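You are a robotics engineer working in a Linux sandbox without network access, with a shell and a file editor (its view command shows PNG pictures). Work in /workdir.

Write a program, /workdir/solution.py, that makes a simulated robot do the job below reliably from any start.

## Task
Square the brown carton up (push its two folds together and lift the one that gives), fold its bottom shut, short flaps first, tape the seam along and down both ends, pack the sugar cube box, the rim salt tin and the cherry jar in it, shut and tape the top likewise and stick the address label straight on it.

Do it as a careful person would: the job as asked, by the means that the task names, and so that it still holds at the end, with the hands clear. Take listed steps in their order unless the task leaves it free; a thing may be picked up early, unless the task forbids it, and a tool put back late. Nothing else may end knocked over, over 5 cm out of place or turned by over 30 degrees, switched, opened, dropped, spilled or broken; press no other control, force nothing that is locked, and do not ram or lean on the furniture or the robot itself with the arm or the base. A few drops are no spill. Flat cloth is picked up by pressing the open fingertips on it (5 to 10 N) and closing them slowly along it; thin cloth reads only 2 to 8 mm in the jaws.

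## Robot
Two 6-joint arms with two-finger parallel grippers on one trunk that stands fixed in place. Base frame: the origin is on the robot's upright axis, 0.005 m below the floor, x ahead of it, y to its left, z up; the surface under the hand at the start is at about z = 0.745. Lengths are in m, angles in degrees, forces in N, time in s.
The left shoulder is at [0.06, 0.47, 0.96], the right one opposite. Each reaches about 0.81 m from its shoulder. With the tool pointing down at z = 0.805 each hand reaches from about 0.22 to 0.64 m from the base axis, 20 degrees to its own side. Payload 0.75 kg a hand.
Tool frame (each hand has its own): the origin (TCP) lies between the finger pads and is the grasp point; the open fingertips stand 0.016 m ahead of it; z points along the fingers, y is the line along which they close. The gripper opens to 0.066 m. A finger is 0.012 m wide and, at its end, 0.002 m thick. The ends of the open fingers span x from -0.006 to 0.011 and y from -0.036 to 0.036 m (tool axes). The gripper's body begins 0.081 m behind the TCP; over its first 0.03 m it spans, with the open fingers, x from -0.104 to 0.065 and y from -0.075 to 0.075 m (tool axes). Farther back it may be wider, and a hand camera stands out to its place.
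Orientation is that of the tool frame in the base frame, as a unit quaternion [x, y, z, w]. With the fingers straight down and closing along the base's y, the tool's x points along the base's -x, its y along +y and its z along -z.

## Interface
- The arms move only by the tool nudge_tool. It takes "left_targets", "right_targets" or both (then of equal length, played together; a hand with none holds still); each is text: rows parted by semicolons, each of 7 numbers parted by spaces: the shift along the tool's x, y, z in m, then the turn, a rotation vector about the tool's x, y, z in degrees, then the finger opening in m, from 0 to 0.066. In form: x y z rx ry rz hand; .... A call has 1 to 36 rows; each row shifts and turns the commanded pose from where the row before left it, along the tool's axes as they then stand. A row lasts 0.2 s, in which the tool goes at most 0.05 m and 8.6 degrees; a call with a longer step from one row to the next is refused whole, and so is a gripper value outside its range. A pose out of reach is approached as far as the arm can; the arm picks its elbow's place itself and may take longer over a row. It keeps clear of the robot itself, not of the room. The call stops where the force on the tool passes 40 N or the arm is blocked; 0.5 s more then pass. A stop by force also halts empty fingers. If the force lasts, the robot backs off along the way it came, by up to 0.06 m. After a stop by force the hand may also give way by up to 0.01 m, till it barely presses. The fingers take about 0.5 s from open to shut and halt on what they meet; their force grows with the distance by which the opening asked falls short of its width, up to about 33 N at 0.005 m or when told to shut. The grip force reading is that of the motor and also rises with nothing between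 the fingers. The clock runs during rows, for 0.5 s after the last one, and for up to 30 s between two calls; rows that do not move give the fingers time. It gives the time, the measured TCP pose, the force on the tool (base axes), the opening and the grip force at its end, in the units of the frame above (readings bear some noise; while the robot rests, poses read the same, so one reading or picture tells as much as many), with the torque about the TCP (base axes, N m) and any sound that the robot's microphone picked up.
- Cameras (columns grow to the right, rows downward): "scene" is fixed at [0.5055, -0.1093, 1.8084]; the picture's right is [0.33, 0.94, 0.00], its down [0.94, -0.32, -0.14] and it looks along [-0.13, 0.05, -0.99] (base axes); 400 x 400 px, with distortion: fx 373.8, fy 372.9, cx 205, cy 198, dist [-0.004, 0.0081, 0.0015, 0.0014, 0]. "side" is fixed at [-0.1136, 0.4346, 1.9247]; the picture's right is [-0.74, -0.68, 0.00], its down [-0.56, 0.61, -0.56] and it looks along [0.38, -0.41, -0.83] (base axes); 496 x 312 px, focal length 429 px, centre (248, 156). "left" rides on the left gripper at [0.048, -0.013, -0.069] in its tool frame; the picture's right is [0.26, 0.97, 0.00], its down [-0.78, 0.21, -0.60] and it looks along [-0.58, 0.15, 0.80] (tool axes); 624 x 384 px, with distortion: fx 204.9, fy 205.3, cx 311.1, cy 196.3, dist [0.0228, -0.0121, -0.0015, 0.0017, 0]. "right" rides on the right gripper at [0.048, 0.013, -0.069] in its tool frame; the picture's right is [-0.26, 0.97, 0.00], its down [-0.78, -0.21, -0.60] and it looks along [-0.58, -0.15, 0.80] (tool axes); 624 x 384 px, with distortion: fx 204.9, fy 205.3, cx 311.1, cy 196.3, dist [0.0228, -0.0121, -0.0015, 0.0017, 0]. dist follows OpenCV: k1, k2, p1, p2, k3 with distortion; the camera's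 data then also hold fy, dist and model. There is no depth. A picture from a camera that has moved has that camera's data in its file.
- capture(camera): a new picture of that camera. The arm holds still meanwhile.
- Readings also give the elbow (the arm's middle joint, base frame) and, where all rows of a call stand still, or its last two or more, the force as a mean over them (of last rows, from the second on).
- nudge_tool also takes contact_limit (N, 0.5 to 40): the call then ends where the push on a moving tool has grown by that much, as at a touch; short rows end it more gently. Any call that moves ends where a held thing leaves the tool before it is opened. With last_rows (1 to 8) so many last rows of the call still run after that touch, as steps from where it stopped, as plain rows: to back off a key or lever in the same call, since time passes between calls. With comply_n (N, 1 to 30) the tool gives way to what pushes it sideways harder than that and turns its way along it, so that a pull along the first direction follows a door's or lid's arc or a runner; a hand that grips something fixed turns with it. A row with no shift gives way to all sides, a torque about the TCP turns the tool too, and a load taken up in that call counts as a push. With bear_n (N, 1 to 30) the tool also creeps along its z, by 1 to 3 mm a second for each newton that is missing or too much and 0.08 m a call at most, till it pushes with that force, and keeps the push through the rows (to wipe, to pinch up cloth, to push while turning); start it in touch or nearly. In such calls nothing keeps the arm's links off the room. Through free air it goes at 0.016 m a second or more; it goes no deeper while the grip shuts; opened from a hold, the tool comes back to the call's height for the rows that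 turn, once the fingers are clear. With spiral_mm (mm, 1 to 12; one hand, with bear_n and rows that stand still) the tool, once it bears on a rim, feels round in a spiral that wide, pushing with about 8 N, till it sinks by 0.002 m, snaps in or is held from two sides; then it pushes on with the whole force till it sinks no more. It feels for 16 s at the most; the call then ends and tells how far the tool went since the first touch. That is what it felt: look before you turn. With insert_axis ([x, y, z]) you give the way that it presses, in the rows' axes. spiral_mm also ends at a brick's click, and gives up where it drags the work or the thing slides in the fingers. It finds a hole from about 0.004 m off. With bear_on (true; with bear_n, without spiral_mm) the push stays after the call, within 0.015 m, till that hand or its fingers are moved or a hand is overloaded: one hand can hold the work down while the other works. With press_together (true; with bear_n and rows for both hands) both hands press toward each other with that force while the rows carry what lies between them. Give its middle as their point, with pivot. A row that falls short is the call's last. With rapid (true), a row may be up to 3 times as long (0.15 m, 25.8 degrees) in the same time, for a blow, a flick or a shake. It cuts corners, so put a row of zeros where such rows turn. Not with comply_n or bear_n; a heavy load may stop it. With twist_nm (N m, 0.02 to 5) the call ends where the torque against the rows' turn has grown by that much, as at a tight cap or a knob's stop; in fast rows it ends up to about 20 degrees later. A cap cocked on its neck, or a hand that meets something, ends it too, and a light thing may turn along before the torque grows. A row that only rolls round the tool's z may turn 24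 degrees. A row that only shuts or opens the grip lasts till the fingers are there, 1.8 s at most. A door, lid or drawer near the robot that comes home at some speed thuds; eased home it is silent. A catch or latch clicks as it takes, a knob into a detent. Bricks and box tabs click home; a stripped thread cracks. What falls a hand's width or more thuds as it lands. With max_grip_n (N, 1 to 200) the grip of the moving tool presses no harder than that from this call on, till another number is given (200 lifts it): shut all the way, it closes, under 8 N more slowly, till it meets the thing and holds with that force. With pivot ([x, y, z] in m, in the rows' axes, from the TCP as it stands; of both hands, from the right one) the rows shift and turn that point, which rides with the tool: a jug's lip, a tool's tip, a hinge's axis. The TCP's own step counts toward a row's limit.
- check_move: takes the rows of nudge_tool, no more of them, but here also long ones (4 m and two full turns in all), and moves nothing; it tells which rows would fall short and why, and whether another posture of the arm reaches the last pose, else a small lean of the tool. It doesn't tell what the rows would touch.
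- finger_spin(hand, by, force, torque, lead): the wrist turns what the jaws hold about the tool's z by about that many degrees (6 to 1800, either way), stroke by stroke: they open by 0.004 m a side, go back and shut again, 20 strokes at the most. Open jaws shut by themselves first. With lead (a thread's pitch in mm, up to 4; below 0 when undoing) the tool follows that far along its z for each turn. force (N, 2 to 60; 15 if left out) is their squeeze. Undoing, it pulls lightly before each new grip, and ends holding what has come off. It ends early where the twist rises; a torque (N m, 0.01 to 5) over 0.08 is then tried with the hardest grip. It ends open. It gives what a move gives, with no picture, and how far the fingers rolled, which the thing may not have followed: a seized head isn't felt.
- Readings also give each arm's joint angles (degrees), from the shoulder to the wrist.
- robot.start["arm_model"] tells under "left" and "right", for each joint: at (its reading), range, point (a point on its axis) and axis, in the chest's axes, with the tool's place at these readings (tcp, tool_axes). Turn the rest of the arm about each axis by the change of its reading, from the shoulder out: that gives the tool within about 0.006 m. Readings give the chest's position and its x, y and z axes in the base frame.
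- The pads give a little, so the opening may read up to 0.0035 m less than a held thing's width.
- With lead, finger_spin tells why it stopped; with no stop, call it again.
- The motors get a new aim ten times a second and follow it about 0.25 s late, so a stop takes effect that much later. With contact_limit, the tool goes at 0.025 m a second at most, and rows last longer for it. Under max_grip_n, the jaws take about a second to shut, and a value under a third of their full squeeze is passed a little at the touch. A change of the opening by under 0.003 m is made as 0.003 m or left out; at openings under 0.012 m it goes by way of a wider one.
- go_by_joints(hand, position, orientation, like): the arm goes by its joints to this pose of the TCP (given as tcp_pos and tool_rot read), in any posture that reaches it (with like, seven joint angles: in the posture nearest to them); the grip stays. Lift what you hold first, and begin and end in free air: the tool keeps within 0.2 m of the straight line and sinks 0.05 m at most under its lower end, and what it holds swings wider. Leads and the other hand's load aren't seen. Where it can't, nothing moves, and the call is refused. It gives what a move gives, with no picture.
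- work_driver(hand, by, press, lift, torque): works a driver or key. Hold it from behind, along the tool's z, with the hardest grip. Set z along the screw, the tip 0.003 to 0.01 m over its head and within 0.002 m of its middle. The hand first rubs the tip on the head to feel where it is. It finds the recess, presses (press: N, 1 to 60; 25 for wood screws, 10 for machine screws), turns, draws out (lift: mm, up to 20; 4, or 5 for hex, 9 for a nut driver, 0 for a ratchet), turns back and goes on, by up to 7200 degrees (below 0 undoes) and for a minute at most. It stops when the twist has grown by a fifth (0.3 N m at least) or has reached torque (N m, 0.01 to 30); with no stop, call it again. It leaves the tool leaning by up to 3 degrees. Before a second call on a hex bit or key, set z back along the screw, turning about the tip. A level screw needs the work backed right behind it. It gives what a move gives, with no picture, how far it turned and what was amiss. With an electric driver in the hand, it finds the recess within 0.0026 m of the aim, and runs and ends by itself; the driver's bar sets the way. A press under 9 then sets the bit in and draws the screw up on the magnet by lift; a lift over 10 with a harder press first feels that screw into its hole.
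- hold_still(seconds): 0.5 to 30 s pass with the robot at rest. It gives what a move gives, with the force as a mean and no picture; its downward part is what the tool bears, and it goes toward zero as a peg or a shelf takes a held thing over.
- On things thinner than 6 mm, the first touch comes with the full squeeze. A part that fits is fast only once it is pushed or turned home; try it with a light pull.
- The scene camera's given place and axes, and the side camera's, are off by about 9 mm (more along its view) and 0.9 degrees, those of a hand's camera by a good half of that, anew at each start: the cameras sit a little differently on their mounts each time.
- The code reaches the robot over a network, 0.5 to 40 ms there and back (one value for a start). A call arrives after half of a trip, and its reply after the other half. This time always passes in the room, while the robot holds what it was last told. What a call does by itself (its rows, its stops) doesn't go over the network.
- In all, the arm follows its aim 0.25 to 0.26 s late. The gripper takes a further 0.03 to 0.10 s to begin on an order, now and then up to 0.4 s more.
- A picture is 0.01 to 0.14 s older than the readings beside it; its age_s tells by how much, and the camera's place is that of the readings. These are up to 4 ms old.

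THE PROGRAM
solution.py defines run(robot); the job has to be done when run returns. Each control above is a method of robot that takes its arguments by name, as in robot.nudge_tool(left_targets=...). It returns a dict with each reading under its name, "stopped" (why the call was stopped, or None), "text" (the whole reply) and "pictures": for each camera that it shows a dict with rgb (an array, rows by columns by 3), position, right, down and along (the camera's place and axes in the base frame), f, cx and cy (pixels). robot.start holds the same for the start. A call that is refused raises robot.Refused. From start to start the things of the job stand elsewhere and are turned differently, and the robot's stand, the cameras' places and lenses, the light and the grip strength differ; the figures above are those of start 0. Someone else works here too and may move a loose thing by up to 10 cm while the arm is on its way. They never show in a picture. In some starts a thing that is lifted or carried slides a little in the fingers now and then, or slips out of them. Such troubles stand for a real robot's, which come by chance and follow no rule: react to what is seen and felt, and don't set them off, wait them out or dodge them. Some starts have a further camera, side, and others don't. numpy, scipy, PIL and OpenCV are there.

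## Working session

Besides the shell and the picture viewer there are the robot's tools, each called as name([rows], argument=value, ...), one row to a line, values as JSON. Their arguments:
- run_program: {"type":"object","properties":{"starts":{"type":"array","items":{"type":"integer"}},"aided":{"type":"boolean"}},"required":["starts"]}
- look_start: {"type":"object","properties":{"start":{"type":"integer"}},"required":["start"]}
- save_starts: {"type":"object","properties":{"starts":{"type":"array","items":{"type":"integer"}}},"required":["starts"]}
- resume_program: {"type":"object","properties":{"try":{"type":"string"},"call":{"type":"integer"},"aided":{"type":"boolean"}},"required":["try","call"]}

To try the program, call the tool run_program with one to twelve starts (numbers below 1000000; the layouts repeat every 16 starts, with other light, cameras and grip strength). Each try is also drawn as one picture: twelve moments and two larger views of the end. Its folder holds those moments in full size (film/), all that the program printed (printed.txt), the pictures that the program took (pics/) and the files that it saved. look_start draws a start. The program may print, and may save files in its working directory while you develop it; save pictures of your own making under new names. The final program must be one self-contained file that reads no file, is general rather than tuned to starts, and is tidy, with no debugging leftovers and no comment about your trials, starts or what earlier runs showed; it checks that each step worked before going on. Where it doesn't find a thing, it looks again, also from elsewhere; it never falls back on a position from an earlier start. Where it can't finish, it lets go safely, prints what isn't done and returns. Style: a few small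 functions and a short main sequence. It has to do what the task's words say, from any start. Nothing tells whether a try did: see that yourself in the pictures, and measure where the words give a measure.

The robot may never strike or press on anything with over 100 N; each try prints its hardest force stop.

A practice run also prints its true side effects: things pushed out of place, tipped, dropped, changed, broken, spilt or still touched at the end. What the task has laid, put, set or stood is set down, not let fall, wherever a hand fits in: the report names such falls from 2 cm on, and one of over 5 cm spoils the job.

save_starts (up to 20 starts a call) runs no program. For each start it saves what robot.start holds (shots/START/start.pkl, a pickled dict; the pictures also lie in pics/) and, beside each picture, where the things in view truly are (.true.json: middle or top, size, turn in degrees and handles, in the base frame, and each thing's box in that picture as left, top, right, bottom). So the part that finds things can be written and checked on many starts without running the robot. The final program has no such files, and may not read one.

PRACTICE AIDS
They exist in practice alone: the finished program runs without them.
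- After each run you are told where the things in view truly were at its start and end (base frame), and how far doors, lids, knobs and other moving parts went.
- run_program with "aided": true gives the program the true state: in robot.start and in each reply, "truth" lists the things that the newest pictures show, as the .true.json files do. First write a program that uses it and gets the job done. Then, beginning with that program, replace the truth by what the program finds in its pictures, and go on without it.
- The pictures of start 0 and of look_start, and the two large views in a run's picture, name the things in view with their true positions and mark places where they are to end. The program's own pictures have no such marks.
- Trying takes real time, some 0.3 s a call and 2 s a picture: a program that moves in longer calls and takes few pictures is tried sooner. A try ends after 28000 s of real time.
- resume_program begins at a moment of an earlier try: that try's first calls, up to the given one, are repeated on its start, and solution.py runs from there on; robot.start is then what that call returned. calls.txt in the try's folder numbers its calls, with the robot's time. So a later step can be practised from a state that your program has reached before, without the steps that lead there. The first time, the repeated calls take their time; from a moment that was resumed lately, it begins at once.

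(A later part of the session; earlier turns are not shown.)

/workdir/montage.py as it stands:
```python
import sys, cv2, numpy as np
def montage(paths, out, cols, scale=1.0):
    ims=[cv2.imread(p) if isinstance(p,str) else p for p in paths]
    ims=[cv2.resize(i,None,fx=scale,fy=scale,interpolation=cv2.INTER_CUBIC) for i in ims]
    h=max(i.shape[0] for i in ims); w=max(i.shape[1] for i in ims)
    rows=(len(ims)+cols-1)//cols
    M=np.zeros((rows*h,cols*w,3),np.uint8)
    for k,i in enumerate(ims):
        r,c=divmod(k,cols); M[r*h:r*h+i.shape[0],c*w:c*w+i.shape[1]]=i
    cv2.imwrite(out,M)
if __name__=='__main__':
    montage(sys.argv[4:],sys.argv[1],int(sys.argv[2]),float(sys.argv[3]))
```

```bash
cd /workdir; cat dev/hooks.py dev/rr.py dev/off.py; for f in b.sh g.sh e.sh fl.sh lg.sh tr.sh last.sh; do echo "## $f"; cat $f; done
```

```text
# ================= DEV HOOKS
import pickle, os, sys, traceback, time, builtins
np.set_printoptions(precision=3, suppress=True, linewidth=220)
REAL='/runs/' in os.getcwd()
def print(*a,**k):
    if REAL:
        with open('log.txt','a') as f: builtins.print(*a,**k,file=f)
    else: builtins.print(*a,**k)
class Spy:
    def __init__(s, robot): s.r=robot; s.start=robot.start; s.Refused=robot.Refused; s.n=0; s.H=[]; s.T={}; s.seen(robot.start); s.t=0
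    def seen(s,o):
        for t in o.get('truth') or []: s.T[t['name']]=dict(t,n=s.n)
    def __getattr__(s,name):
        f=getattr(s.r,name)
        def call(**kw):
            try: o=f(**kw)
            except s.Refused as e: s.refused=getattr(s.__dict__,'refused',0)+1; raise
            s.n+=1; s.seen(o); s.H+=['%d:'%s.n+l[7:11] for l in o['text'].split('\n') if l.startswith('heard')]; s.t=o.get('time_s',s.t)
            ex=[l for l in o['text'].split('\n') if not l.startswith(('left_','right_','chest','time_s','taken','left joints','right joints','stops so','stopped in','heard: rip','heard: snap'))]
            if ex or o['stopped']: print('  #%d'%s.n,name,o['stopped'],' | '.join(ex)[:260])
            return o
        return call
def fmt(o):
    if isinstance(o,Thing): return o.name.split()[-1]+fmt(o.pose)
    if isinstance(o,np.ndarray) and o.shape==(4,4): return '(%.3f %.3f %.0f)'%(o[0,3],o[1,3],yaw_of(o))
    if isinstance(o,(tuple,list)): return '['+' '.join(map(fmt,o))+']'
    return '%.3g'%o if isinstance(o,(float,np.floating)) else getattr(o,'__name__',str(o))
def show(rig,*arms,tag=''):
    for a in arms: print('#%d %s %s at'%(rig.robot.n,tag,a.side[0]),a.pose[:3,3],'err',((a.pose-a.aim)[:3,3]*1e3).round(1),'w %.4f'%a.width)
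_possible=possible
def possible(cell,motion,options,things,least):
    t=time.time(); o=_possible(cell,motion,options,things,least)
    if o: r=Rehearsal(cell,things,-1); motion(r,*o)
    print(' ?%s %.0fs'%(motion.__name__,time.time()-t),*([fmt(o).replace('carton',''),why(cell,motion,o,things) if 'why' in globals() else 'room %.0f'%(r.room*1e3)] if o else ['no']),end=';'); return o
_choose=choose
def choose(cell,motion,options,things,*a):
    t=time.time(); o=_choose(cell,motion,options,things,*a); r=Rehearsal(cell,things,-1); motion(r,*o)
    print(' plan %s %.0fs room %.0f'%(motion.__name__,time.time()-t,r.room*1e3),fmt(o)); return o
def true_frame(T,age=99999,now=0):
    g=lambda n:(lambda t:t if t and now-t['n']<age else None)(T.get('brown carton '+n if n else 'brown carton'))
    th=[g(n)['now'] for n in('left wall','right wall') if g(n)]+[180-g(n)['now'] for n in ['back wall'] if g(n)]; th=np.radians(th[0]) if th else np.pi/2
    w=np.array([np.cos(th),np.sin(th),0]); n=np.array([np.sin(th),-np.cos(th),0])
    M={'front':(-.085*w-.002*Y,-Y,.0555),'back':(.085*w+.002*Y,Y,.0555),'left':(-.12*X-.002*n,-n,.0515),'right':(.12*X+.002*n,n,.0515)}; a=[];b=[]
    for k,(p,o,h) in M.items():
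        t=g('' if k=='front' else k+' wall')
        if t: a.append(p); b.append(t['centre'])
        for e,s in(('bottom',1),('top',-1)):
            t=g('%s %s flap'%(k,e))
            if t: a.append(p+s*h*Z); b.append(t['pivot'])
    if len(a)<3: return None,0,''
    a,b=np.array(a),np.array(b); R_=Rotation.align_vectors(b-b.mean(0),a-a.mean(0))[0].as_matrix(); K=shift(*(b.mean(0)-R_@a.mean(0))); K[:3,:3]=R_
    fl=' | '.join(' '.join('%d'%g('%s %s flap'%(k,e))['now'] if g('%s %s flap'%(k,e)) else '?' for k in('left','right','front','back')) for e in('bottom','top'))
    return K,np.degrees(th),fl
def report(cell,tag,age=4):
    r=cell.robot; K,th,fl=true_frame(r.T,age,r.n); c=cell.carton; txt=''
    if K is not None:
        if isinstance(c,Carton):
            E=inverse(c.pose)@K; d=E[:3,3]-c.stance[:3,3]; txt='err %s yaw %.1f roll %.0f tilt %.1f'%((d*1e3).round(),yaw_of(E),np.degrees(np.arctan2(E[2,1],E[2,2])),np.degrees(E[2,0]))
        else:
            t=r.T['brown carton']; txt='err %s yaw %.1f'%(((apply(inverse(c.pose),t['centre'])-[0,0,.002])*1e3).round(),t['yaw']+90-yaw_of(c.pose))
        txt+=' th %.0f fl %s'%(th,fl)
    print('#%d'%r.n,tag,txt,*r.H); r.H=[]
def fingers(cell,tag,*arms):
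    if not(REAL and isinstance(cell,Cell)): return
    r=cell.robot; r.capture(camera='side' if 'side' in CAMS else 'scene'); K,th,fl=true_frame(r.T,1,r.n)
    if K is None: return print(tag,'unseen')
    E=inverse(cell.carton.pose)@K
    print('#%d'%r.n,tag,'roll %.0f th %.0f'%(np.degrees(np.arctan2(E[2,1],E[2,2])),th),*['%s%s f%.0f'%(a.side[0],(apply(inverse(K)@a.pose,[(0,s*a.width/2,.016) for s in ((-1,1) if a.width>.005 else [0])])*1e3).round().ravel(),np.linalg.norm(a.force)) for a in arms],'lag %.0f'%(1e3*sum(abs((a.aim-a.pose)[:3,3]@K[:3,0]) for a in arms)))
def truth_locate(cell,*shapes,**k):
    if not REAL: cell.carton=shapes[0]; return shapes[0]
    r=cell.robot; r.capture(camera='side' if 'side' in CAMS else 'scene'); K,th,fl=true_frame(r.T,1,r.n); c=min(shapes,key=lambda s:abs(abs(K[2,2])-abs(s.stance[2,2])))
    c.pose=place(*K[:2,3],c.pose[2,3],yaw_of(K)); cell.carton=c; report(cell,'TL',1); return c
def peek(cell,tag='',*arms):
    if REAL and isinstance(cell,Cell):
        cell.robot.capture(camera='side' if 'side' in CAMS else 'scene'); report(cell,'  '+tag+' '+' '.join(a.side[0]+str((((inverse(cell.carton.pose)@a.pose)-(inverse(cell.carton.pose)@a.aim))[:3,3]*1e3).round()) for a in arms),1)
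_play=Rig.play
def play(s,paths,**o):
    def tr():
        if REAL:
            with open('trace.txt','a') as f: builtins.print(s.robot.n,[x.name for x in traceback.extract_stack() if x.name not in('play','tr','move','<module>')][-1][:12],*['%s%s e%s f%s w%.1f'%(a.side[0],(a.pose[:3,3]*1e3).round().astype(int),((a.pose-a.aim)[:3,3]*1e3).round(1),a.force.round().astype(int),a.width*1e3) for a in s.arms if a in paths or np.abs(a.pose-a.aim)[:3,3].max()>.004],file=f)
            with open('joints.pkl','ab') as f: pickle.dump([(s.robot.n,a.side,a.goal,a.reading,a.drift,a.force,a.offset,a.load[0],a.push) for a in paths],f)
    try: _play(s,paths,**o)
    finally: tr()
Rig.play=play
_touch=Cell.touch_table
def touch_table(s,a): z=a.shoulder[2]; _touch(s,a); print('  touch %s %.1f'%(a.side[0],(z-a.shoulder[2])*1e3),end='')
Cell.touch_table=touch_table
CAMS=[]; HITS=[]
_fit=fit_carton
def fit_carton(v,c): o=_fit(v,c); HITS.append(int(o[2])); return o
_locate=Cell.locate
def locate(cell,*shapes,**k):
    HITS.clear(); was=shapes[0].pose
    try: return _locate(cell,*shapes,**k)
    finally: save(cell,'loc%d'%cell.robot.n,0); report(cell,'LOC %s moved %s skew %.0f hits %s'%(fmt(cell.carton.pose),fmt(inverse(was)@cell.carton.pose),getattr(cell.carton,'skew',0),HITS))
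Cell.locate=locate
_shows=Cell.shows
def shows(s,m): o=_shows(s,m); print('  shows %.2f'%search.score); return o
Cell.shows=shows
_search=search
def search(*a): o=_search(*a); search.score=o[1]; return o
_spot=Thing.spot
TRUE={'flat carton':('brown carton',90),'label feeder':('address label',90),'tape gun':('red tape gun',0),'leaflet':('leaflet',90)}
def spot(s,views,near,reach,*a):
    ok=_spot(s,views,near,reach,*a); n,dy=TRUE.get(s.name,(s.name,0)); t=SPY[0].T.get(n) if SPY else None
    print('  spot',s.name.split()[-1],'%.2f'%search.score,fmt(s.pose) if ok else 'NO',*([((s.pose[:2,3]-t['centre'][:2])*1e3).round(),'%.0f'%wrap(yaw_of(s.pose)-t['yaw']-dy) if len(s.yaws)>1 else ''] if t and ok else []),end=';' if reach>.21 else '\n'); return ok
Thing.spot=spot; SPY=[]
_look=Camera.look
def look(s,robot):
    rgb=robot.capture(camera=s.name)['pictures'][s.name]['rgb']; v=View(s,rgb)
    if REAL:
        with open('views.pkl','ab') as f: pickle.dump((robot.n,s.name,v.reading,v.pose,cv2.imencode('.png',rgb)[1]),f)
    return v
Camera.look=look
class _P(pickle.Pickler):
    def persistent_id(s,o): return o.__name__ if isinstance(o,type) and o in (Cell,Arm,Camera,Thing,Carton) else 'robot' if isinstance(o,(Spy,View)) else None
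class _U(pickle.Unpickler):
    def persistent_load(s,n): return globals().get(n)
def save(cell,name,say=1):
    if REAL: _P(open(name+'.pkl','wb')).dump((cell.robot.n,list(CAMS),cell))
    if REAL and say: print('SAVED',name,'@',cell.robot.n,'t %.0f real %.0f'%(cell.robot.t,time.time()-T0))
def load(path,robot=None):
    n,cams,cell=_U(open('/workdir/runs/'+path+'.pkl','rb')).load(); CAMS[:]=cams; cell.robot=robot
    if robot: robot.n=n
    c=cell.carton; cell.views=[]
    if isinstance(c,Carton): cell.carton=Carton(c.pose,c.roll,*c.ends); cell.carton.skew=c.skew
    fresh={t.name:t for t in known_things().values()}
    for t in cell.besides():
        if t.name in fresh: t.marks,t.boxes,t.yaws=fresh[t.name].marks,fresh[t.name].boxes,fresh[t.name].yaws
    return cell
T0=time.time()
def steps(robot,path,*todo):
    cell=begin(robot,path)
    try:
        for f in todo: f(cell); save(cell,'%s%d'%(f.__name__.strip('<>'),cell.robot.n))
    except Failed as e: print('FAILED',e,[f.name for f in traceback.extract_tb(e.__traceback__)][1:]); peek(cell); save(cell,'fail')
def begin(robot,path=None):
    spy=Spy(robot); SPY[:]=[spy]
    if path: return load(path,spy)
    CAMS[:]=list(robot.start['pictures']); return Cell(spy)
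def probe(cell,tag,a):
    if not REAL: return False
    I=inverse(cell.carton.pose); e=I[:3,:3]@(a.pose-a.aim)[:3,3]
    peek(cell,'%s F%s rot%s'%(tag,(I[:3,:3]@a.force).round(),np.degrees(rotvec(I@a.pose@inverse(I@a.aim))).round()),a); return np.linalg.norm(e)>.012
def gun_true(cell,tag=''):
    if not(REAL and isinstance(cell,Cell)): return
    r=cell.robot
    for cam in ['side']*('side' in CAMS)+['scene','right']:
        r.capture(camera=cam); t=r.T.get('red tape gun')
        if t and t['n']==r.n: break
    else: return print('gun unseen')
    I=GUN_GRASP@inverse(cell.right.pose); a=apply(I,t['centre']); d=a-apply(I,t['handles'][0])
    S=GUN_GRASP@cell.right.held; print('#%d gun'%r.n,tag,'believed',(apply(S,(0,0,.029))*1e3).round(),'%.1f'%np.degrees(np.arcsin(S[2,0])),'true',(a*1e3).round(),'in %.1f out %.1f w %.1f'%(np.degrees(np.arctan2(d[1],np.hypot(d[0],d[2])))-11.2,np.degrees(np.arctan2(d[2],d[0])),cell.right.width*1e3))
def good_true(cell,tag,good,pose):
    if not(REAL and isinstance(cell,Cell)): return
    r=cell.robot
    for cam in ['side']*('side' in CAMS)+['right','left','scene']:
        r.capture(camera=cam); t=r.T.get(good.name)
        if t and t['n']==r.n: return print('#%d'%r.n,tag,good.name[-3:],((apply(inverse(pose),t['centre'])-good.boxes[0].mean(0))*1e3).round(),'yaw %.0f'%wrap(t['yaw']-yaw_of(pose)),'w',*['%.1f'%(a.width*1e3) for a in cell.arms],*r.H)
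        if not r.T: return
    print(tag,'unseen')
def _logged(f):
    def g(cell):
        try: f(cell)
        except Failed as e:
            print('\nFAILED',e,[x.name for x in traceback.extract_tb(e.__traceback__)][1:]); peek(cell); save(cell,'fail%d'%cell.robot.n); raise
        save(cell,'%s%d'%(f.__name__,cell.robot.n))
    return g
_names={f.__name__ for _,*fs in JOB for f in fs}|{'survey'}
for _n in _names: globals()[_n]=_logged(globals()[_n])
JOB=[(w,*[globals()[f.__name__] for f in fs]) for w,*fs in JOB]
_run=run
def run(robot):
    spy=Spy(robot); SPY[:]=[spy]; CAMS[:]=list(robot.start['pictures']); _run(spy)
import os; os.environ["OMP_NUM_THREADS"]="1"; os.environ["OPENBLAS_NUM_THREADS"]="1"
import sys,pickle,glob
for f in sorted(glob.glob('/workdir/src/*.py'))+['/workdir/dev/hooks.py']: exec(compile(open(f).read(),f,'exec'))
sys.path.insert(0,'/workdir')
from montage import montage
class _R:
    Refused=KeyError; n=0; T={}; H=[]
    def __init__(s,k=4): s.start=pickle.load(open('/workdir/shots/%d/start.pkl'%k,'rb'))
WORLD=pickle.load(open('/workdir/dev/world.pkl','rb'))
class Dry(Cell):
    def play(s,paths,**o):
        worst=1
        for i in range(max(map(len,paths.values()))):
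            B=[]
            for a in s.arms:
                q=paths[a][min(i,len(paths[a])-1)] if a in paths else a.q; P=a.chain(q)[1]
                B.append(np.r_[a.balls(q),np.c_[np.linspace(P[3],P[2],8)[5:],[.035]*3],np.c_[np.linspace(P[0],P[2],6),[.035]*6]])
            worst=min(worst,(np.linalg.norm(B[0][:,None,:3]-B[1][:,:3],axis=2)-B[0][:,3:]-B[1][:,3]).min())
        if worst<.012: print('!ARMS %s %.0f'%([(x.name,x.lineno) for x in traceback.extract_stack() if x.name not in('play','move','<module>','rise','swing','enter','bear','jaws')][-1],worst*1e3),end='; ')
        for a,p in paths.items(): Dry.land(s,a,p[-1])
    def trace(s,routes,step,degrees):
        P=super().trace(routes,step,degrees)
        for a,p in P.items():
            q=np.degrees([a.q]+p); m=np.abs(q[:,4]).min()
            if m<3.5 and np.ptp(q[:,3])+50*(q[0,4]*q[-1,4]<0)>40: print('!SING %s %s q4 %d/%d/%d q3 %d/%d'%([(x.name,x.lineno) for x in traceback.extract_stack() if x.name not in('trace','move','<module>','bear','feel')][-1],a.side[0],q[0,4],m,q[-1,4],q[0,3],q[-1,3]),end='; ')
        return P
    def look(s,*a): return []
    def shows(s,m): return 'not cell.shows' not in traceback.extract_stack()[-2].line
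    def land(s,a,q): a.goal=a.reading=q-a.offset
    def jump(s,a,q): s.land(a,q); return True
    def wait(s): pass
    def confirm(s,*a): pass
    def holds(s,*a): pass
    feel=Rehearsal.feel; touch_table=Rehearsal.touch_table
    def locate(s,*shapes,arms=None):
        s.watch(arms or s.arms,apply(shapes[0].pose,.06*Z),0.37); s.carton=shapes[0]; return s.carton
def dry(k):
    c=Dry(_R(k%16)); flat=c.carton; flat.pose=WORLD[k]['flat'].copy()
    for n,t in c.things.items(): t.pose=WORLD[k][n].copy()
    c.table=cv2.convexHull(np.vstack([apply(t.pose,t.points*(.8 if t is flat else 1)) for t in c.besides()])[:,:2].astype(np.float32)); c.gun_home=c.things['gun'].pose
    return c
def views_of(run,cell,ns=None):
    f=open('/workdir/runs/%s/views.pkl'%run,'rb'); out=[]; cams={c.name:c for c in cell.cameras.values()}
    while True:
        try: n,name,reading,pose,png=pickle.load(f)
        except EOFError: return out
        if ns is None or n in ns:
            rgb=cv2.imdecode(png,1); v=View(cams[name],rgb); v.rgb,v.reading,v.n=rgb,reading,n; v.pose=pose; out.append(v)
def rectify(v,T,xr,yr,res=.001):
    xs=np.arange(*xr,res); ys=np.arange(*yr,res)[::-1]; G=np.stack(np.meshgrid(xs,ys),-1); uv=v.project(apply(T,np.dstack([G,0*G[...,0]]))).astype(np.float32)
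    im=cv2.remap(v.rgb[...,::-1].copy(),uv[...,0],uv[...,1],cv2.INTER_CUBIC)
    for x in np.arange(np.ceil(xr[0]/.02),xr[1]/.02):
        for y in np.arange(np.ceil(yr[0]/.02),yr[1]/.02): cv2.drawMarker(im,(int(round((x*.02-xr[0])/res)),int(round((ys[0]-y*.02)/res))),(255,0,0),cv2.MARKER_CROSS,11 if x==y==0 else 3)
    return im
def cropat(v,p,r,size=120,pts=None):
    u=v.project(np.array([p]))[0]; k=r*v.camera.focal[0]/np.linalg.norm(p-v.pose[:3,3])*(1+.5*np.sum(((u-v.camera.centre)/v.camera.focal)**2)); s=size/2/k
    M=np.array([[s,0,size/2-s*u[0]],[0,s,size/2-s*u[1]]]); im=cv2.warpAffine(v.rgb[...,::-1].copy(),M,(size,size),flags=cv2.INTER_CUBIC)
    if pts is not None:
        for q in v.project(pts): cv2.circle(im,tuple((M@np.r_[q,1]).round().clip(-999,999).astype(int)),1,(255,0,0),-1)
    return im
class Top:
    def __init__(s,k=240,txt=''):
        s.k=k; s.im=np.full((int(k*.95),int(k*1.3),3),255,np.uint8); s.poly(np.array([[0,-.65,0],[.18,-.65,0],[.18,.65,0],[0,.65,0]]),(150,150,150))
        for x in np.arange(0,1,.1):
            for y in np.arange(-.8,.5,.1): cv2.circle(s.im,tuple(s.px(np.array([[x,y]]))[0]),int(abs(y)<.01),(120,120,120),-1)
        for y in (-.47,.47): cv2.circle(s.im,tuple(s.px(np.array([[.06,y]]))[0]),4,(0,0,0),-1)
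        cv2.putText(s.im,txt,(2,12),0,.45,(0,0,0)); cv2.rectangle(s.im,(0,0),s.im.shape[1::-1],(0,0,0))
    def px(s,p): return np.c_[(.48-p[:,1])*s.k,(.95-p[:,0])*s.k].round().astype(np.int32)
    def poly(s,p,c): cv2.polylines(s.im,[cv2.convexHull(s.px(p))],True,c,1,cv2.LINE_AA)
    def things(s,th):
        for k,t in th.items():
            for b in t.boxes if t.pose is not None else []: s.poly(apply(t.pose,grid(*b.T)),dict(flat=(30,90,160),sugar=(200,0,200),tin=(0,150,0),jar=(0,170,220),gun=(0,0,220)).get(k,(60,60,60)))
        return s
def why(cell,motion,option,things):
    names=['base']+[t.name.split()[-1] for t in things for b in t.boxes]; worst={}
    class W(Rehearsal):
        def leave(s,room): s.k=getattr(s,'k','joint'); worst[s.k]=min(worst.get(s.k,1),room); s.k='joint'
        def avoid(s,*a): s.k='avoid'; super().avoid(*a)
        def stand(s,p): s.k='table'; super().stand(p)
        def also(s,m,*a): s.k=m.__name__; super().also(m,*a)
        def fill(s,points,radii=0.):
            out=np.abs(points@s.frames[:,:3,:3].transpose(0,2,1)+s.frames[:,None,:3,3])-s.halves; d=np.linalg.norm(np.maximum(out,0),axis=2)+np.minimum(out.max(2),0)-radii
            for n,row in zip(names,d): j=row.argmin(); s.k=n+('/r%d'%(radii[j]*1e3) if np.ndim(radii) else '/box'); s.leave(row[j])
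    try: motion(W(cell,things,-1),*option)
    except Failed as e: worst[str(e)]=-1
    return ' '.join('%s=%d'%(k,v*1e3) for k,v in sorted(worst.items(),key=lambda kv:kv[1]) if v<.011)
def choose(cell,motion,options,things,*a):
    t=time.time(); options,o2=itertools.tee(options)
    try: o=_choose(cell,motion,options,things,*a)
    except Failed: o=next(o2); print('NO',motion.__name__,fmt(o),why(cell,motion,o,things)); raise
    print('%s %.0fs'%(motion.__name__,time.time()-t),fmt(o).replace('carton',''),why(cell,motion,o,things),end='; '); return o

def survey_of(run):
    k=int(run.split('start')[1]); c=Cell(_R(k))
    if run[:3]=='056':
        ds,T=pickle.load(open('/workdir/runs/%s/views.pkl'%run,'rb')); cams={a and a.side:k for a,k in c.cameras.items()}; vs=[]
        for d in ds: v=View(cams[d['arm']],d['rgb']); v.rgb=d['rgb']; v.reading=d.get('reading'); v.settle(); vs.append(v)
        return c,vs
    vs=views_of(run,c,range(38)); [v.settle() for v in vs]; return c,vs
def dryload(path):
    c=load(path,_R()); c.__class__=Dry; c.look=lambda *a:[]; return c
def upto(k,n,quiet=True):
    import io
    c=dry(k); fs=[f for _,*g in JOB for f in g]
    with contextlib.redirect_stdout(io.StringIO()):
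        for f in fs[:n]: f(c)
    return c
## b.sh
cd /workdir; cat src/*.py dev/hooks.py dev/$1.py > solution.py; python3 -m py_compile solution.py && echo built
## g.sh
# g.sh path 'step,step' [extra code]
cd /workdir; printf '%b\ndef go(c):\n    for f in (%s,): f(c)\ndef run(robot): steps(robot,"%s",%s)\n' "$3" "$2" "$1" "$2" > dev/rg.py; if [ -n "$DRY" ]; then sh d.sh rg $1; else sh b.sh rg; fi
## e.sh
cd /workdir; (echo "exec(open('/workdir/dev/ed.py').read())"; cat) | python3 -
## fl.sh
# fl.sh RUN : failures per start
cd /workdir; for D in runs/$1_start*; do echo -n "${D##*start}: "; grep -o "FAILED.*\|SAVED [a-z_]*[0-9]*\|Stopped because[^.]*\|#[0-9]* nudge_tool.\{20\}\|#[0-9]* go_by.\{30\}" $D/log.txt | sed "s/SAVED //; s/nudge_tool //; s/'//g; s/perform, //; s/choose, //g; s/place_for_taping/pl/; s/stand_on_end/st/; s/turn_upright/up/; s/square_up/sq/; s/survey37//; s/crease/cr/; s/pack_all/pk/" | tr '\n' ' ' | cut -c1-${W:-700}; echo; done
## lg.sh
# lg.sh RUN from to : log between call numbers
cd /workdir; python3 - "$@" <<'P'
import sys,re,glob,os
r=glob.glob('runs/'+sys.argv[1].replace('_','_start'))[0]; a=int(sys.argv[2]) if len(sys.argv)>2 else 0; b=int(sys.argv[3]) if len(sys.argv)>3 else 99999; n=0
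for l in open(r+'/log.txt'):
    m=re.search(r'(?:#|@ )(\d+)',l)
    if m: n=int(m[1])
    if not a<=n<=b or (os.environ.get('G') and not re.search(os.environ['G'],l)): continue
    l=re.sub(r' +',' ',l.strip()); l=re.sub(r'\b0\.','.',l).replace('[ ','[').replace('. ',' ').replace('.]',']').replace('carton(','(')
    l=re.sub(r'SAVED (\S+) @ \d+ (t \d+).*',r'=\1 \2',l); l=re.sub(r' \d+:(rip|snap)\S*','',l)
    if l: print(l[:int(os.environ.get('W',230))])
P
## tr.sh
cd /workdir; awk -v a=$2 -v b=$3 '$1>=a && $1<=b' runs/$1/trace.txt | grep -v "${V:-^$}" | sed 's/  */ /g; s/\[ /[/g; s/\. / /g; s/\.\]/]/g; s/ \]/]/g'
## last.sh
cd /workdir; N=${N:-$(ls runs | sort | tail -1 | cut -d_ -f1)}; for D in runs/${N}_*; do echo "== $D"; cat $D/log.txt 2>/dev/null | grep -v "${V:-^$}" | sed 's/  */ /g; s/\b0\././g; s/\[ /[/g; s/\. / /g; s/\.\]/]/g; s/carton(/(/g' | cut -c1-${W:-330}; done
```

```bash
cd /workdir; W=500 sh fl.sh 102; echo; sh lg.sh 102_23 37 200
```

```text
18:  sq89 st118 cr153 pl180 shut220 tape276 up333 pk446 cr463 pl490 shut530 FAILED the right arm does not reach [tape, put_back, enter, entry] fail573 FAILED the tape gun has been moved [tape, take_gun, confirm, require] fail595 FAILED the tape gun has been moved [tape, take_gun, confirm, require] fail619 FAILED the tape gun has been moved [tape, take_gun, confirm, require] fail643 FAILED the tape gun has been moved [tape, take_gun, confirm, require] fail667 Stopped because the tape gun has been mov

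20:  sq127 st156 cr191 pl219 shut259 tape317 up374 pk504 cr521 pl550 shut590 tape648 label717 return_gun717 

21:  sq123 st152 cr186 pl214 shut254 #267 stopped in row 4 (r tape317 up374 FAILED the sugar cube box has been moved [pk, pack, move_away, remove, move_good, reach_good, confirm, require] fail382 #453 stopped in row 7 (l FAILED something has slipped out of the fingers [pk, pack, move_away, remove, move_good, move, play, play, require] fail456 FAILED the hand does not hold the rim salt tin [pk, pack, move_away, remove, move_good, holds, require] fail484 pk571 cr588 pl616 shut656 #669 stopped in row 4

23:  sq163 #178 stopped in row 36 ( FAILED the carton did not roll over [st, require] fail193 FAILED there is no room to move it away [st, make_room, move_away, rehearse] fail228 st276 #298 stopped in row 25 ( #301 stopped in row 4 (r cr316 FAILED there is no room to work on the carton [pl, bring_carton, make_room, rehearse] fail317 FAILED there is no room to work on the carton [pl, bring_carton, make_room, rehearse] fail335 FAILED there is no room to work on the carton [pl, bring_carton, make_room,

24:  sq127 st155 cr189 pl215 shut255 tape312 up391 FAILED the sugar cube box has been moved [pk, pack, move_away, remove, drag_good, reach_good, confirm, require] fail399 FAILED the sugar cube box has been moved [pk, pack, move_away, remove, move_good, reach_good, confirm, require] fail424 FAILED the sugar cube box has been moved [pk, pack, move_away, remove, drag_good, reach_good, confirm, require] fail449 FAILED the sugar cube box has been moved [pk, pack, move_away, remove, move_good, reach_good,

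27:  #117 stopped in row 2 (r #120 stopped in row 3 (r #123 stopped in row 3 (r FAILED a move was cut short [sq, open_flat, move, play, play] fail126 #175 stopped in row 12 ( #178 stopped in row 3 (l #181 stopped in row 3 (l FAILED a move was cut short [sq, open_flat, move, play, play] fail184 sq248 FAILED there is no room to stand it up [st, make_room, rehearse] fail249 FAILED the sugar cube box has been moved [st, make_room, move_away, remove, move_good, reach_good, confirm, require] fail281 FAILE

28:  sq127 st156 FAILED the fingers met nothing [cr, bring_carton, slide, carry, feel] fail199 #220 stopped in row 11 ( #223 stopped in row 4 (r #226 stopped in row 4 (r FAILED a move was cut short [cr, bring_carton, slide, carry, enter, play, play] fail229 FAILED the carton does not slide [cr, bring_carton] fail403 FAILED the carton does not slide [cr, bring_carton] fail586 FAILED the carton does not slide [cr, bring_carton] fail770 Stopped because the carton does not slide 

29:  sq125 st152 cr186 pl212 shut252 #270 stopped in row 7 (r FAILED something has slipped out of the fingers [tape, take_gun, move, play, play, require] fail274 tape342 up398 #435 stopped in row 6 (l FAILED something has slipped out of the fingers [pk, pack, move_away, remove, move_good, move, play, play, require] fail438 #482 stopped in row 8 (r FAILED something has slipped out of the fingers [pk, pack, move_good, move, play, play, require] fail485 pk555 cr572 pl599 shut639 tape695 label764 return

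31:  FAILED the fold did not give [sq, open_flat, lift_fold] fail78 sq146 FAILED the carton did not roll over [st, require] fail176 FAILED the fingers met nothing [st, roll_over, carry, feel] fail229 FAILED there is no room to stand it up [st, make_room, rehearse] fail256 FAILED there is no room to stand it up [st, make_room, rehearse] fail282 FAILED there is no room to stand it up [st, make_room, rehearse] fail309 Stopped because there is no room to stand it up 


spot carton .73 (.273 -.169 -7) [13 -18] -2; spot box .91 (.332 .033 32) [-5 -1] 0; spot tin .57 (.325 .148 0) [-4 -1] ; spot jar .80 (.436 -.048 0) [-5 2] ; spot feeder .77 (.535 .080 -42) [-2 -] 0; spot gun .74 (.309 -.685 -25) 
#46 LOC (.257 -.151 -5) moved (-.000 .002 -0) skew 0 hits [170] err [3 1 -1] yaw .3 th 2 fl 0 ? 0 0 | 0 ? 0 0
?open_flat 0s no; ?open_the_carton 6s no; plan open_the_carton 7s room 9 [(.380 -.180 5) .06]
?open_the_carton 0s [(.380 -.180 5) .06] room 9; ?open_the_carton 0s no; plan move_it_away 0s room 14 [(.332 .063 32)]
plan remove 0s room 15 [move_good 0 box(.332 .033 32) 0 90 (.332 .063 32) .085]
spot box .88 (.332 .033 33) [-5 -1] 1
#60 down box [4 -2 1] yaw -0 w 49.2 65.9
#63 left box [4 -2 -1] yaw -0 w 60.2 65.9
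?open_the_carton 0s [(.380 -.180 5) .06] room 9; ?open_the_carton 0s no; plan move_it_away 2s room 8 [(.436 -.138 0)]
plan remove 0s room 15 [move_good 1 jar(.436 -.048 0) 0 90 (.436 -.138 0) .085]
spot jar .90 (.440 -.051 0) [-1 -1]
#77 down jar [5  -1] yaw -138 w 60.2 46.5
#80 left jar [5  -1] yaw -138 w 60.2 59.7
plan slide_flat 0s room 9 [(.257 -.151 -5) (.380 -.180 5) .009 0 77 .035]
touch l -.4 touch r .7#122 LOC (.380 -.177 4) moved (-.000 .003 -1) skew 0 hits [266] err [3 2 -1] yaw -.2 th 2 fl 0 ? 0 0 | 0 ? 0 0
?open_flat 0s [(.380 -.177 4) 0 .03] room 13; touch l .8 touch r .7#143 gave .0094 l[9 5 -1] r[1 -7 2] err [3 18 -1] yaw -.2 th 29 fl 0 ? 0 0 | 0 0 0 0
#147 raised l[3 4 -2] r[3 -1 3] err [-2 -13 -1] yaw -.2 th 112 fl 0 ? 0 0 | 0 0 0 0
#151 alone r[4 1 ] err [-2 -16 -1] yaw -.2 th 115 fl 0 ? 0 0 | 0 0 0 0
#153 bent r[1 -2 3] err [-4 -20 -1] yaw -.2 th 135 fl 0 ? 0 0 | 0 0 0 0
#163 LOC (.376 -.208 -87) moved (.010 -.006 -1) skew 8 hits [205, 57] err [-1 2 -3] yaw .8 roll 90 tilt .0 th 80 fl 0 0 0 0 | 0 0 0 0
=square_up163 t 280
?stand_it_up 4s [(.376 -.208 -87) (.400 -.155 -72) [.012 .03] .09] room 5;#177 gap -.0010 roll 90 th 84 l[-123 9 28] f23 r[130 -11 32 129 55 33] f17 lag 7
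#178 nudge_tool stopped in row 36 (left hand): the force on the tool passed its limit at 40 N (the readings are from after the stop); the commanded pose is now the measured one
#182 carried roll 90 th 80 l[-133 85 -10] f12 r[114 94 -23 105 94 -88] f22 lag 2
#192 LOC (.385 -.184 -79) moved (.023 -.023 -7) skew 17 hits [75, 144] err [1 -1 -6] yaw -.2 roll 90 tilt -.0 th 70 fl 0 0 0 0 | 0 0 ? 1
FAILED the carton did not roll over ['stand_on_end', 'require']
#193 err [1 -1 -6] yaw -.2 roll 90 tilt -.0 th 70 fl 0 0 0 0 | 0 0 ? 1
=fail193 t 339
```

```bash
cd /workdir; sh lg.sh 102_31 37 200
```

```text
spot carton .79 (.394 -.122 -6) [-4 8] 1; spot box .82 (.553 .159 112) [-4 3] -0; spot tin .73 (.566 .019 0) [-5 5] ; spot jar .79 (.412 .122 0) [-3 3] ; spot feeder .90 (.654 .153 -18) [-7 3] 1; spot gun .87 (.458 -.529 -5) [4 8]
#46 LOC (.395 -.126 -6) moved (-.001 -.001 0) skew 0 hits [204] err [3 -4 -2] yaw -1.4 th 2 fl 0 ? 0 0 | 0 0 ? 0
?open_flat 0s [(.395 -.126 -6) 0 .06] room 11; touch l -2.7 touch r -.0#70 gave .0023 l[13 12 1] r[2 -7 -] err [-2 23 15] yaw -.4 th 9 fl 0 ? 0 0 | 0 ? 0 0
#73 gave .0030 l[13 12 1] r[1 -6 -1] err [-2 23 11] yaw -.4 th 13 fl 0 ? 0 0 | 0 ? 0 0
#76 gave .0031 l[14 15 ] r[1 -4 -1] err [-1 26 11] yaw -.4 th 12 fl 0 ? 0 0 | 0 ? 0 0
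FAILED the fold did not give ['square_up', 'open_flat', 'lift_fold']
#78 err [-3 12 -2] yaw -.4 th 2 fl 0 ? 0 0 | 0 ? 0 0
=fail78 t 138
#95 LOC (.392 -.110 -5) moved (-.005 .015 1) skew 0 hits [201] err [2 -5 -2] yaw -1.4 th 2 fl 0 ? 0 0 | 0 ? ? 0
#104 LOC (.392 -.111 -5) moved (.000 -.001 0) skew 0 hits [201] err [2 -4 -2] yaw -1.4 th 2 fl 0 ? 0 0 | 0 ? ? 0
?open_flat 0s [(.392 -.111 -5) 0 .06] room 9; touch l -.2 touch r -.2#126 gave .0051 l[11 9 1] r[3 -7 -1] err [-2 21 9] yaw -.4 th 16 fl 0 ? 0 0 | 0 ? 0 0
#130 raised l[3 3 -3] r[2 1 3] err [-6 -44 -2] yaw -.4 th 112 fl 0 ? 0 0 | 0 ? 0 0
#134 alone r[3 4 ] err [-5 -48 -2] yaw -.4 th 115 fl 0 ? 0 0 | 0 ? 0 0
#136 bent r[2 -2 3] err [-5 -55 -2] yaw -.4 th 135 fl 0 ? 0 0 | 0 0 0 0
#146 LOC (.377 -.175 -93) moved (.015 -.010 1) skew 8 hits [144, 45] err [3 4 -3] yaw -1.8 roll 90 tilt -.1 th 81 fl 0 0 0 0 | 0 0 ? 0
=square_up146 t 247
?stand_it_up 3s [(.377 -.175 -93) (.400 -.180 -72) [.012 .03] .02] room 7;#162 gap -.0030 roll 90 th 85 l[-125 11 37] f22 r[123 -15 30 123 51 30] f10 lag 7
#165 carried roll 90 th 81 l[-130 88 -3] f6 r[112 94 7 109 94 -59] f26 lag 1
#175 LOC (.404 -.201 -75) moved (.021 -.002 -3) skew 17 hits [53, 134] err [5 2 -7] yaw .1 roll 90 tilt -.1 th 69 fl 0 0 0 0 | 0 0 0 0
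FAILED the carton did not roll over ['stand_on_end', 'require']
#176 err [5 2 -7] yaw .1 roll 90 tilt -.1 th 69 fl 0 0 0 0 | 0 0 0 0
=fail176 t 303
#193 LOC (.405 -.201 -74) moved (.000 .001 1) skew 18 hits [124] err [5 2 -7] yaw -.6 roll 90 tilt -.1 th 69 fl 0 0 0 0 | 0 0 0 0
?stand_it_up 43s no; plan stand_it_up 0s room 15 [(.405 -.201 -74) (.400 -.180 -72) [.012 .03] .02]
?stand_it_up 0s no; plan move_it_away 0s room 15 [(.458 -.559 -5)]
plan remove 0s room 15 [shove_gun gun(.458 -.529 -5) (.458 -.559 -5) 0]
spot gun .77 (.462 -.531 -6) [8 6] -0
?stand_it_up 0s [(.405 -.201 -74) (.400 -.180 -72) [.012 .03] .02] room 15; ?stand_it_up 0s [(.405 -.201 -74) (.400 -.180 -72) [.012 .03] .02] room 15; ?stand_it_up 0s [(.405 -.201 -74) (.400 -.180 -72) [.012 .03] .02] room 15;
FAILED the fingers met nothing ['stand_on_end', 'roll_over', 'carry', 'feel']
```

```bash
cd /workdir; for D in runs/100_* runs/102_*; do echo "== ${D##*/}"; sed -n '/SAVED square_up/,/SAVED stand_on_end\|FAILED/p' $D/log.txt | grep -o "stand_it_up.*room [0-9-]*;#.*\|#[0-9]* gap.*\|#[0-9]* carried.*\|#[0-9]* LOC.*" | sed 's/  */ /g; s/\b0\././g; s/\[ /[/g; s/\. / /g; s/\.\]/]/g; s/carton(/(/g; s/.*stand_it_up//; s/fl .*//' | head -3| cut -c1-200; done
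```

```text
== 100_start0
 5s [(.385 -.254 -85) (.380 -.205 -82) [.012 .03] .02] room 4;#301 gap -.0020 roll 90 th 86 l[-126 5 30] f25 r[125 -14 29 125 52 29] f19 lag 6
#304 carried roll -2 th 90 l[-127 15 23] f18 r[121 -7 22 121 58 24] f13 lag 4
#314 LOC (.372 -.210 -82) moved (.004 -.009 0) skew 0 hits [242, 104] err [3 2 2] yaw .4 roll -0 tilt .0 th 89 
== 100_start1
 0s [(.345 -.299 -88) (.380 -.180 -82) [.012 .03] .02] room 13;#114 gap -.0030 roll 90 th 90 l[-125 9 24] f29 r[123 -10 27 123 56 27] f19 lag 6
#117 carried roll -0 th 89 l[-125 16 26] f17 r[124 -7 31 126 59 31] f8 lag 8
#127 LOC (.379 -.185 -81) moved (.005 -.001 1) skew 2 hits [236, 144] err [-1 -5 -1] yaw -.0 roll 0 tilt .0 th 88 
== 100_start10
 1s [(.398 -.293 -76) (.400 -.180 -72) [.012 .03] .02] room 11;#150 gap -.0040 roll 90 th 90 l[-127 13 30] f34 r[122 -11 34 121 55 35] f27 lag 9
#153 carried roll 0 th 87 l[-126 15 28] f20 r[121 -17 33 124 49 33] f16 lag 9
#163 LOC (.398 -.186 -70) moved (.005 -.004 2) skew 4 hits [222, 116] err [2 2 -3] yaw .5 roll 0 tilt .0 th 87 
== 100_start14
 0s [(.388 -.207 -76) (.400 -.180 -72) [.012 .03] .02] room 15;#200 gap -.0050 roll 90 th 90 l[-121 7 23] f26 r[124 -9 39 124 57 39] f20 lag 7
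#203 carried roll 0 th 88 l[-120 12 24] f20 r[124 -11 35 127 55 36] f15 lag 7
#213 LOC (.395 -.185 -73) moved (.003 -.006 -1) skew 2 hits [200, 102] err [-2 2 -2] yaw 2.9 roll 0 tilt .0 th 87 
== 100_start3
 2s [(.368 -.211 -86) (.400 -.180 -72) [.012 .03] .02] room 7;#241 gap -.0020 roll 90 th 90 l[-127 10 24] f31 r[124 -7 23 124 59 24] f21 lag 7
#244 carried roll -0 th 88 l[-125 19 30] f18 r[125 -5 33 128 61 33] f13 lag 7
#254 LOC (.396 -.187 -71) moved (.005 -.006 1) skew 2 hits [246, 117] err [-1 -5 -3] yaw 1.2 roll 0 tilt .0 th 88 
== 100_start6
#158 gap -.0020 roll 90 th 86 l[-124 4 29] f26 r[126 -17 30 127 49 30] f14 lag 7
#161 carried roll -0 th 88 l[-124 11 23] f19 r[124 -14 26 127 52 26] f15 lag 5
#171 LOC (.380 -.181 -90) moved (.001 .000 2) skew 2 hits [227, 130] err [-1 - 2] yaw -.1 roll 0 tilt -.0 th 88 
== 102_start18
 1s [(.355 -.185 -88) (.400 -.180 -72) [.012 .03] .02] room 15;#105 gap -.0030 roll 90 th 90 l[-127 9 24] f30 r[121 -7 24 121 59 24] f17 lag 6
#108 carried roll 0 th 89 l[-125 20 30] f16 r[123 - 34 124 66 34] f9 lag 6
#118 LOC (.398 -.185 -72) moved (.004 -.004 0) skew 2 hits [227, 58] err [1 -7 -2] yaw .2 roll 0 tilt .0 th 88 
== 102_start20
 1s [(.383 -.233 -81) (.400 -.180 -72) [.012 .03] .02] room 12;#143 gap -.0030 roll 90 th 87 l[-119 9 29] f24 r[129 -13 35 129 53 36] f17 lag 6
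#146 carried roll -0 th 89 l[-119 12 27] f7 r[128 -15 29 131 50 30] f12 lag 9
#156 LOC (.400 -.185 -70) moved (.005 -.001 2) skew 3 hits [232, 125] err [-4 1 -1] yaw .5 roll -0 tilt .0 th 88 
== 102_start21
 0s [(.390 -.268 -97) (.400 -.180 -72) [.012 .03] .02] room 15;#139 gap -.0030 roll 90 th 88 l[-126 11 24] f27 r[124 -9 26 124 56 27] f17 lag 8
#142 carried roll -1 th 88 l[-124 20 28] f20 r[124 -6 28 126 60 30] f15 lag 7
#152 LOC (.397 -.186 -71) moved (.005 -.005 1) skew 3 hits [213, 84] err [-1 -4 -2] yaw .2 roll 0 tilt .0 th 88 
== 102_start23
 4s [(.376 -.208 -87) (.400 -.155 -72) [.012 .03] .09] room 5;#177 gap -.0010 roll 90 th 84 l[-123 9 28] f23 r[130 -11 32 129 55 33] f17 lag 7
#182 carried roll 90 th 80 l[-133 85 -10] f12 r[114 94 -23 105 94 -88] f22 lag 2
#192 LOC (.385 -.184 -79) moved (.023 -.023 -7) skew 17 hits [75, 144] err [1 -1 -6] yaw -.2 roll 90 tilt -.0 th 70 
== 102_start24
 2s [(.409 -.247 -81) (.380 -.180 -82) [.012 .03] .02] room 7;#142 gap -.0020 roll 90 th 90 l[-125 7 31] f27 r[124 -11 32 124 55 32] f20 lag 5
#145 carried roll -0 th 88 l[-125 13 26] f18 r[125 -15 30 127 51 30] f13 lag 6
#155 LOC (.378 -.181 -80) moved (.001 -.002 2) skew 2 hits [245, 148] err [1 1 -2] yaw -.2 roll -0 tilt .0 th 88 
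== 102_start27
== 102_start28
 5s [(.342 -.311 -87) (.380 -.180 -72) [.012 .03] .02] room 3;#143 gap -.0030 roll 90 th 90 l[-121 10 31] f31 r[127 -13 33 127 53 33] f20 lag 6
#146 carried roll -0 th 88 l[-121 13 30] f21 r[128 -17 29 132 49 30] f13 lag 8
#156 LOC (.381 -.184 -70) moved (.004 -.000 2) skew 3 hits [244, 88] err [-4 -1 -1] yaw .8 roll 0 tilt -.0 th 88 
== 102_start29
 1s [(.366 -.237 -87) (.400 -.180 -72) [.012 .03] .02] room 15;#139 gap -.0010 roll 90 th 89 l[-122 8 29] f20 r[128 -12 29 127 54 29] f16 lag 4
#142 carried roll -2 th 89 l[-122 11 26] f19 r[128 -14 28 130 52 31] f12 lag 5
#152 LOC (.395 -.186 -71) moved (.004 -.007 1) skew 2 hits [222, 80] err [-4 1 -1] yaw .1 roll -0 tilt -.0 th 88 
== 102_start31
 3s [(.377 -.175 -93) (.400 -.180 -72) [.012 .03] .02] room 7;#162 gap -.0030 roll 90 th 85 l[-125 11 37] f22 r[123 -15 30 123 51 30] f10 lag 7
#165 carried roll 90 th 81 l[-130 88 -3] f6 r[112 94 7 109 94 -59] f26 lag 1
#175 LOC (.404 -.201 -75) moved (.021 -.002 -3) skew 17 hits [53, 134] err [5 2 -7] yaw .1 roll 90 tilt -.1 th 69 
```

```bash
cd /workdir; sh tr.sh 102_start31 147 166; sh tr.sh 102_start23 164 183
```

```text
147 rise l[289 30 1160] e[-0.4 1.6 -0.2] f[2 -2 -5] w0.0 r[232 -311 1159] e[0.9 -1.8 -0.8] f[1 2 -7] w66.1
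148 swing l[350 -4 1210] e[1.7 0.1 -3.6] f[0 -3 4] w0.0
149 swing r[320 -332 1157] e[2.3 0.8 -3] f[1 2 6] w66.1
150 enter l[358 -13 852] e[1.6 -1.1 3.7] f[-9 8 7] w0.0 r[341 -341 858] e[3.8 -1.8 -1.2] f[-7 2 8] w66.1
151 carry l[358 -30 851] e[2.5 -1 2.2] f[-8 10 7] w0.0 r[338 -322 856] e[-0.5 -0.3 -3.2] f[7 -3 -5] w66.1
152 feel l[357 -31 851] e[1.2 -1 2.1] f[-9 10 6] w0.0 r[338 -321 856] e[-0.3 0.1 -3.1] f[5 -3 -4] w66.1
153 feel l[356 -33 852] e[0.9 -2 3.1] f[-7 10 7] w0.0 r[338 -321 856] e[-0.4 -0.9 -3.1] f[4 -2 -4] w66.1
154 feel l[357 -33 850] e[1.3 -1.1 1.8] f[-8 10 7] w0.0 r[338 -320 856] e[-0.2 -0.5 -3] f[6 -3 -4] w66.1
155 feel l[357 -33 850] e[1.3 -0.1 1.8] f[-7 8 7] w0.0 r[339 -319 856] e[0.2 -1.1 -3.3] f[7 -4 -7] w66.1
156 feel l[356 -35 851] e[0.9 -0.8 2.4] f[-7 9 6] w0.0 r[339 -318 856] e[0.4 -0.7 -3.1] f[6 -3 -7] w66.1
157 feel l[357 -35 851] e[1.5 -0.3 2.5] f[-9 13 8] w0.0 r[340 -317 856] e[1.1 -1.3 -3] f[6 -6 -6] w66.1
158 feel l[358 -35 851] e[2.5 0.4 2.6] f[-8 15 8] w0.0 r[340 -317 856] e[1.4 -2.3 -3] f[7 -5 -7] w66.1
159 feel l[358 -36 851] e[2.9 1.3 2.8] f[-8 15 8] w0.0 r[340 -317 856] e[1.6 -2.8 -2.9] f[7 -9 -6] w66.1
160 feel l[359 -36 852] e[3.7 2 3.1] f[-10 18 8] w0.0 r[341 -317 856] e[2 -3.3 -2.8] f[6 -10 -7] w66.1
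161 feel l[360 -36 851] e[5.5 2.8 2.5] f[-9 18 9] w0.0 r[341 -316 856] e[1.7 -3.4 -2.4] f[1 -9 -4] w66.1
164 carry l[365 -50 928] e[1.5 -0.4 2.9] f[-2 3 5] w0.0 r[462 -306 934] e[1.3 0.4 9.1] f[-19 -2 18] w66.1
166 carry l[353 -20 923] e[-1.1 0.3 -2.2] f[8 -12 -9] w0.0 r[472 -335 925] e[2.4 0 0.1] f[-16 3 5] w66.1
164 rise l[288 -1 1160] e[-0.4 3 -0.4] f[0 0 -7] w0.0 r[214 -337 1160] e[-2.8 0.2 0.2] f[2 1 -8] w65.5
165 swing l[330 -36 1244] e[1.4 2.6 -1.7] f[2 -4 6] w0.0
166 swing r[337 -369 1158] e[0.4 -0.9 -1.1] f[-9 4 -6] w65.5
167 enter l[341 -46 842] e[3.8 1.9 4.8] f[-8 11 7] w0.0 r[357 -376 848] e[0.7 -0.1 0.3] f[-8 1 6] w65.5
168 carry l[341 -65 839] e[2.7 0.1 2.1] f[-8 12 8] w0.0 r[356 -358 849] e[1.1 0.9 0.7] f[10 -5 -12] w65.5
169 feel l[340 -66 839] e[1.7 0.6 2.1] f[-8 10 7] w0.0 r[356 -357 848] e[1.2 0.9 0.5] f[10 -5 -12] w65.5
170 feel l[339 -66 839] e[1.1 1.2 1.9] f[-8 12 7] w0.0 r[356 -356 849] e[1 0.7 0.7] f[9 -4 -13] w65.5
171 feel l[339 -67 839] e[1.4 0.8 2.1] f[-8 13 8] w0.0 r[355 -355 849] e[0.2 0.5 0.7] f[10 -4 -13] w65.5
172 feel l[339 -67 839] e[1.4 1.8 2.1] f[-8 12 6] w0.0 r[355 -354 849] e[-0.3 0.3 0.9] f[9 -4 -12] w65.5
173 feel l[340 -68 839] e[2.2 1.9 2.4] f[-8 15 8] w0.0 r[355 -354 849] e[0.4 -0.7 1] f[10 -7 -12] w65.7
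174 feel l[341 -69 839] e[3.2 2.1 2.5] f[-9 14 8] w0.0 r[355 -354 849] e[0.7 -1.1 1.3] f[10 -8 -12] w65.5
175 feel l[341 -69 839] e[3.1 3.1 2.5] f[-8 17 8] w0.0 r[355 -354 849] e[0.8 -2.1 1.3] f[9 -9 -13] w65.7
176 feel l[342 -69 839] e[3.9 3.8 2.6] f[-9 18 10] w0.0 r[356 -354 849] e[1.5 -3 1.5] f[8 -10 -11] w65.7
181 carry l[364 -22 915] e[1 1.4 0.9] f[-7 7 7] w0.0 r[463 -282 923] e[1.8 1 9.3] f[-16 -1 15] w65.9
183 carry l[354 5 913] e[0 0.8 -0.4] f[10 -10 -9] w0.0 r[471 -310 916] e[0.9 0.2 2.3] f[-14 1 6] w65.7
```

```bash
cd /workdir; cat dev/sv.py; ls runs/102_start23/ runs/102_start23/pics | head -80 | tr '\n' ' '; grep -n "^17[5-9]\|^18[0-3]" runs/102_start23/calls.txt | cut -c1-200; for D in runs/100_* runs/102_*; do echo -n "${D##*start}: "; grep -B1 "SAVED square_up" $D/log.txt | grep -o "skew [0-9-]*\|th [0-9]*" | tr '\n' ' '; echo -n "| "; done
```

```text
# sv.py RUN n [scale] [x0 y0 x1 y1]: last n side pictures (or list a,b,c)
import sys,glob,cv2; sys.path.insert(0,'/workdir')
from montage import montage
d=glob.glob('/workdir/runs/%s*'%sys.argv[1])[0]; fs=sorted(glob.glob(d+'/pics/*_side.png'),key=lambda f:int(f.split('/')[-1].split('_')[0])) or sorted(glob.glob(d+'/pics/*_scene.png'))
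a=sys.argv[2]; fs=[fs[int(i)] for i in a.split(',') if i] if ',' in a else fs[-int(a):]
s=float(sys.argv[3]) if len(sys.argv)>3 else 2; b=list(map(int,sys.argv[4:8])) or [170,50,370,230]
montage([cv2.imread(f)[b[1]:b[3],b[0]:b[2]] for f in fs],'/workdir/tmp/v.png',min(len(fs),3),s)
runs/102_start23/: calls.txt crease316.pkl fail193.pkl fail228.pkl fail317.pkl fail335.pkl fail353.pkl fail371.pkl fail389.pkl film film.png joints.pkl loc122.pkl loc163.pkl loc192.pkl loc210.pkl loc245.pkl loc276.pkl loc293.pkl loc316.pkl loc334.pkl loc352.pkl loc370.pkl loc388.pkl loc46.pkl log.txt pics printed.txt solution.py square_up163.pkl stand_on_end276.pkl survey37.pkl trace.txt views.pkl  runs/102_start23/pics: 000_left.json 000_left.png 000_right.json 000_right.png 000_scene.json 000_scene.png 000_side.json 000_side.png 007_left.json 007_left.png 008_right.json 008_right.png 011_left.json 011_left.png 012_right.json 012_right.png 013_scene.json 013_scene.png 016_left.json 016_left.png 017_right.json 017_right.png 021_left.json 021_left.png 022_right.json 022_right.png 026_left.json 026_left.png 027_right.json 027_right.png 031_left.json 031_left.png 032_right.json 032_right.png 036_left.json 036_left.png 037_right.json 037_right.png 041_left.json 041_left.png 042_right.json 042_right.png 043_scene.json 175:175 306.1 s nudge_tool
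176:176 307.1 s nudge_tool
177:177 307.1 s capture
178:178 314.8 s nudge_tool
179:179 315.5 s go_by_joints
180:180 316.2 s go_by_joints
181:181 323.1 s nudge_tool
182:182 323.2 s capture
183:183 324.9 s nudge_tool
0: skew 9 th 80 | 1: skew 8 th 81 | 10: skew 7 th 81 | 14: skew 11 th 80 | 3: skew 9 th 81 | 6: skew 9 th 80 | 18: skew 10 th 80 | 20: skew 8 th 80 | 21: skew 9 th 80 | 23: skew 8 th 80 | 24: skew 9 th 82 | 27: skew 11 th 72 | 28: skew 8 th 82 | 29: skew 8 th 82 | 31: skew 8 th 81 | 
```

```bash
cd /workdir; ls runs/102_start23/pics/*side.png | head -12; ls runs/102_start23/pics/*side.png | wc -l;  python3 dev/sv.py 102_start23 9,10,11 2.2 150 40 370 240
```

```text
runs/102_start23/pics/000_side.png
runs/102_start23/pics/072_side.png
runs/102_start23/pics/075_side.png
runs/102_start23/pics/093_side.png
runs/102_start23/pics/096_side.png
runs/102_start23/pics/167_side.png
runs/102_start23/pics/172_side.png
runs/102_start23/pics/177_side.png
runs/102_start23/pics/179_side.png
runs/102_start23/pics/206_side.png
runs/102_start23/pics/212_side.png
runs/102_start23/pics/224_side.png
24
```

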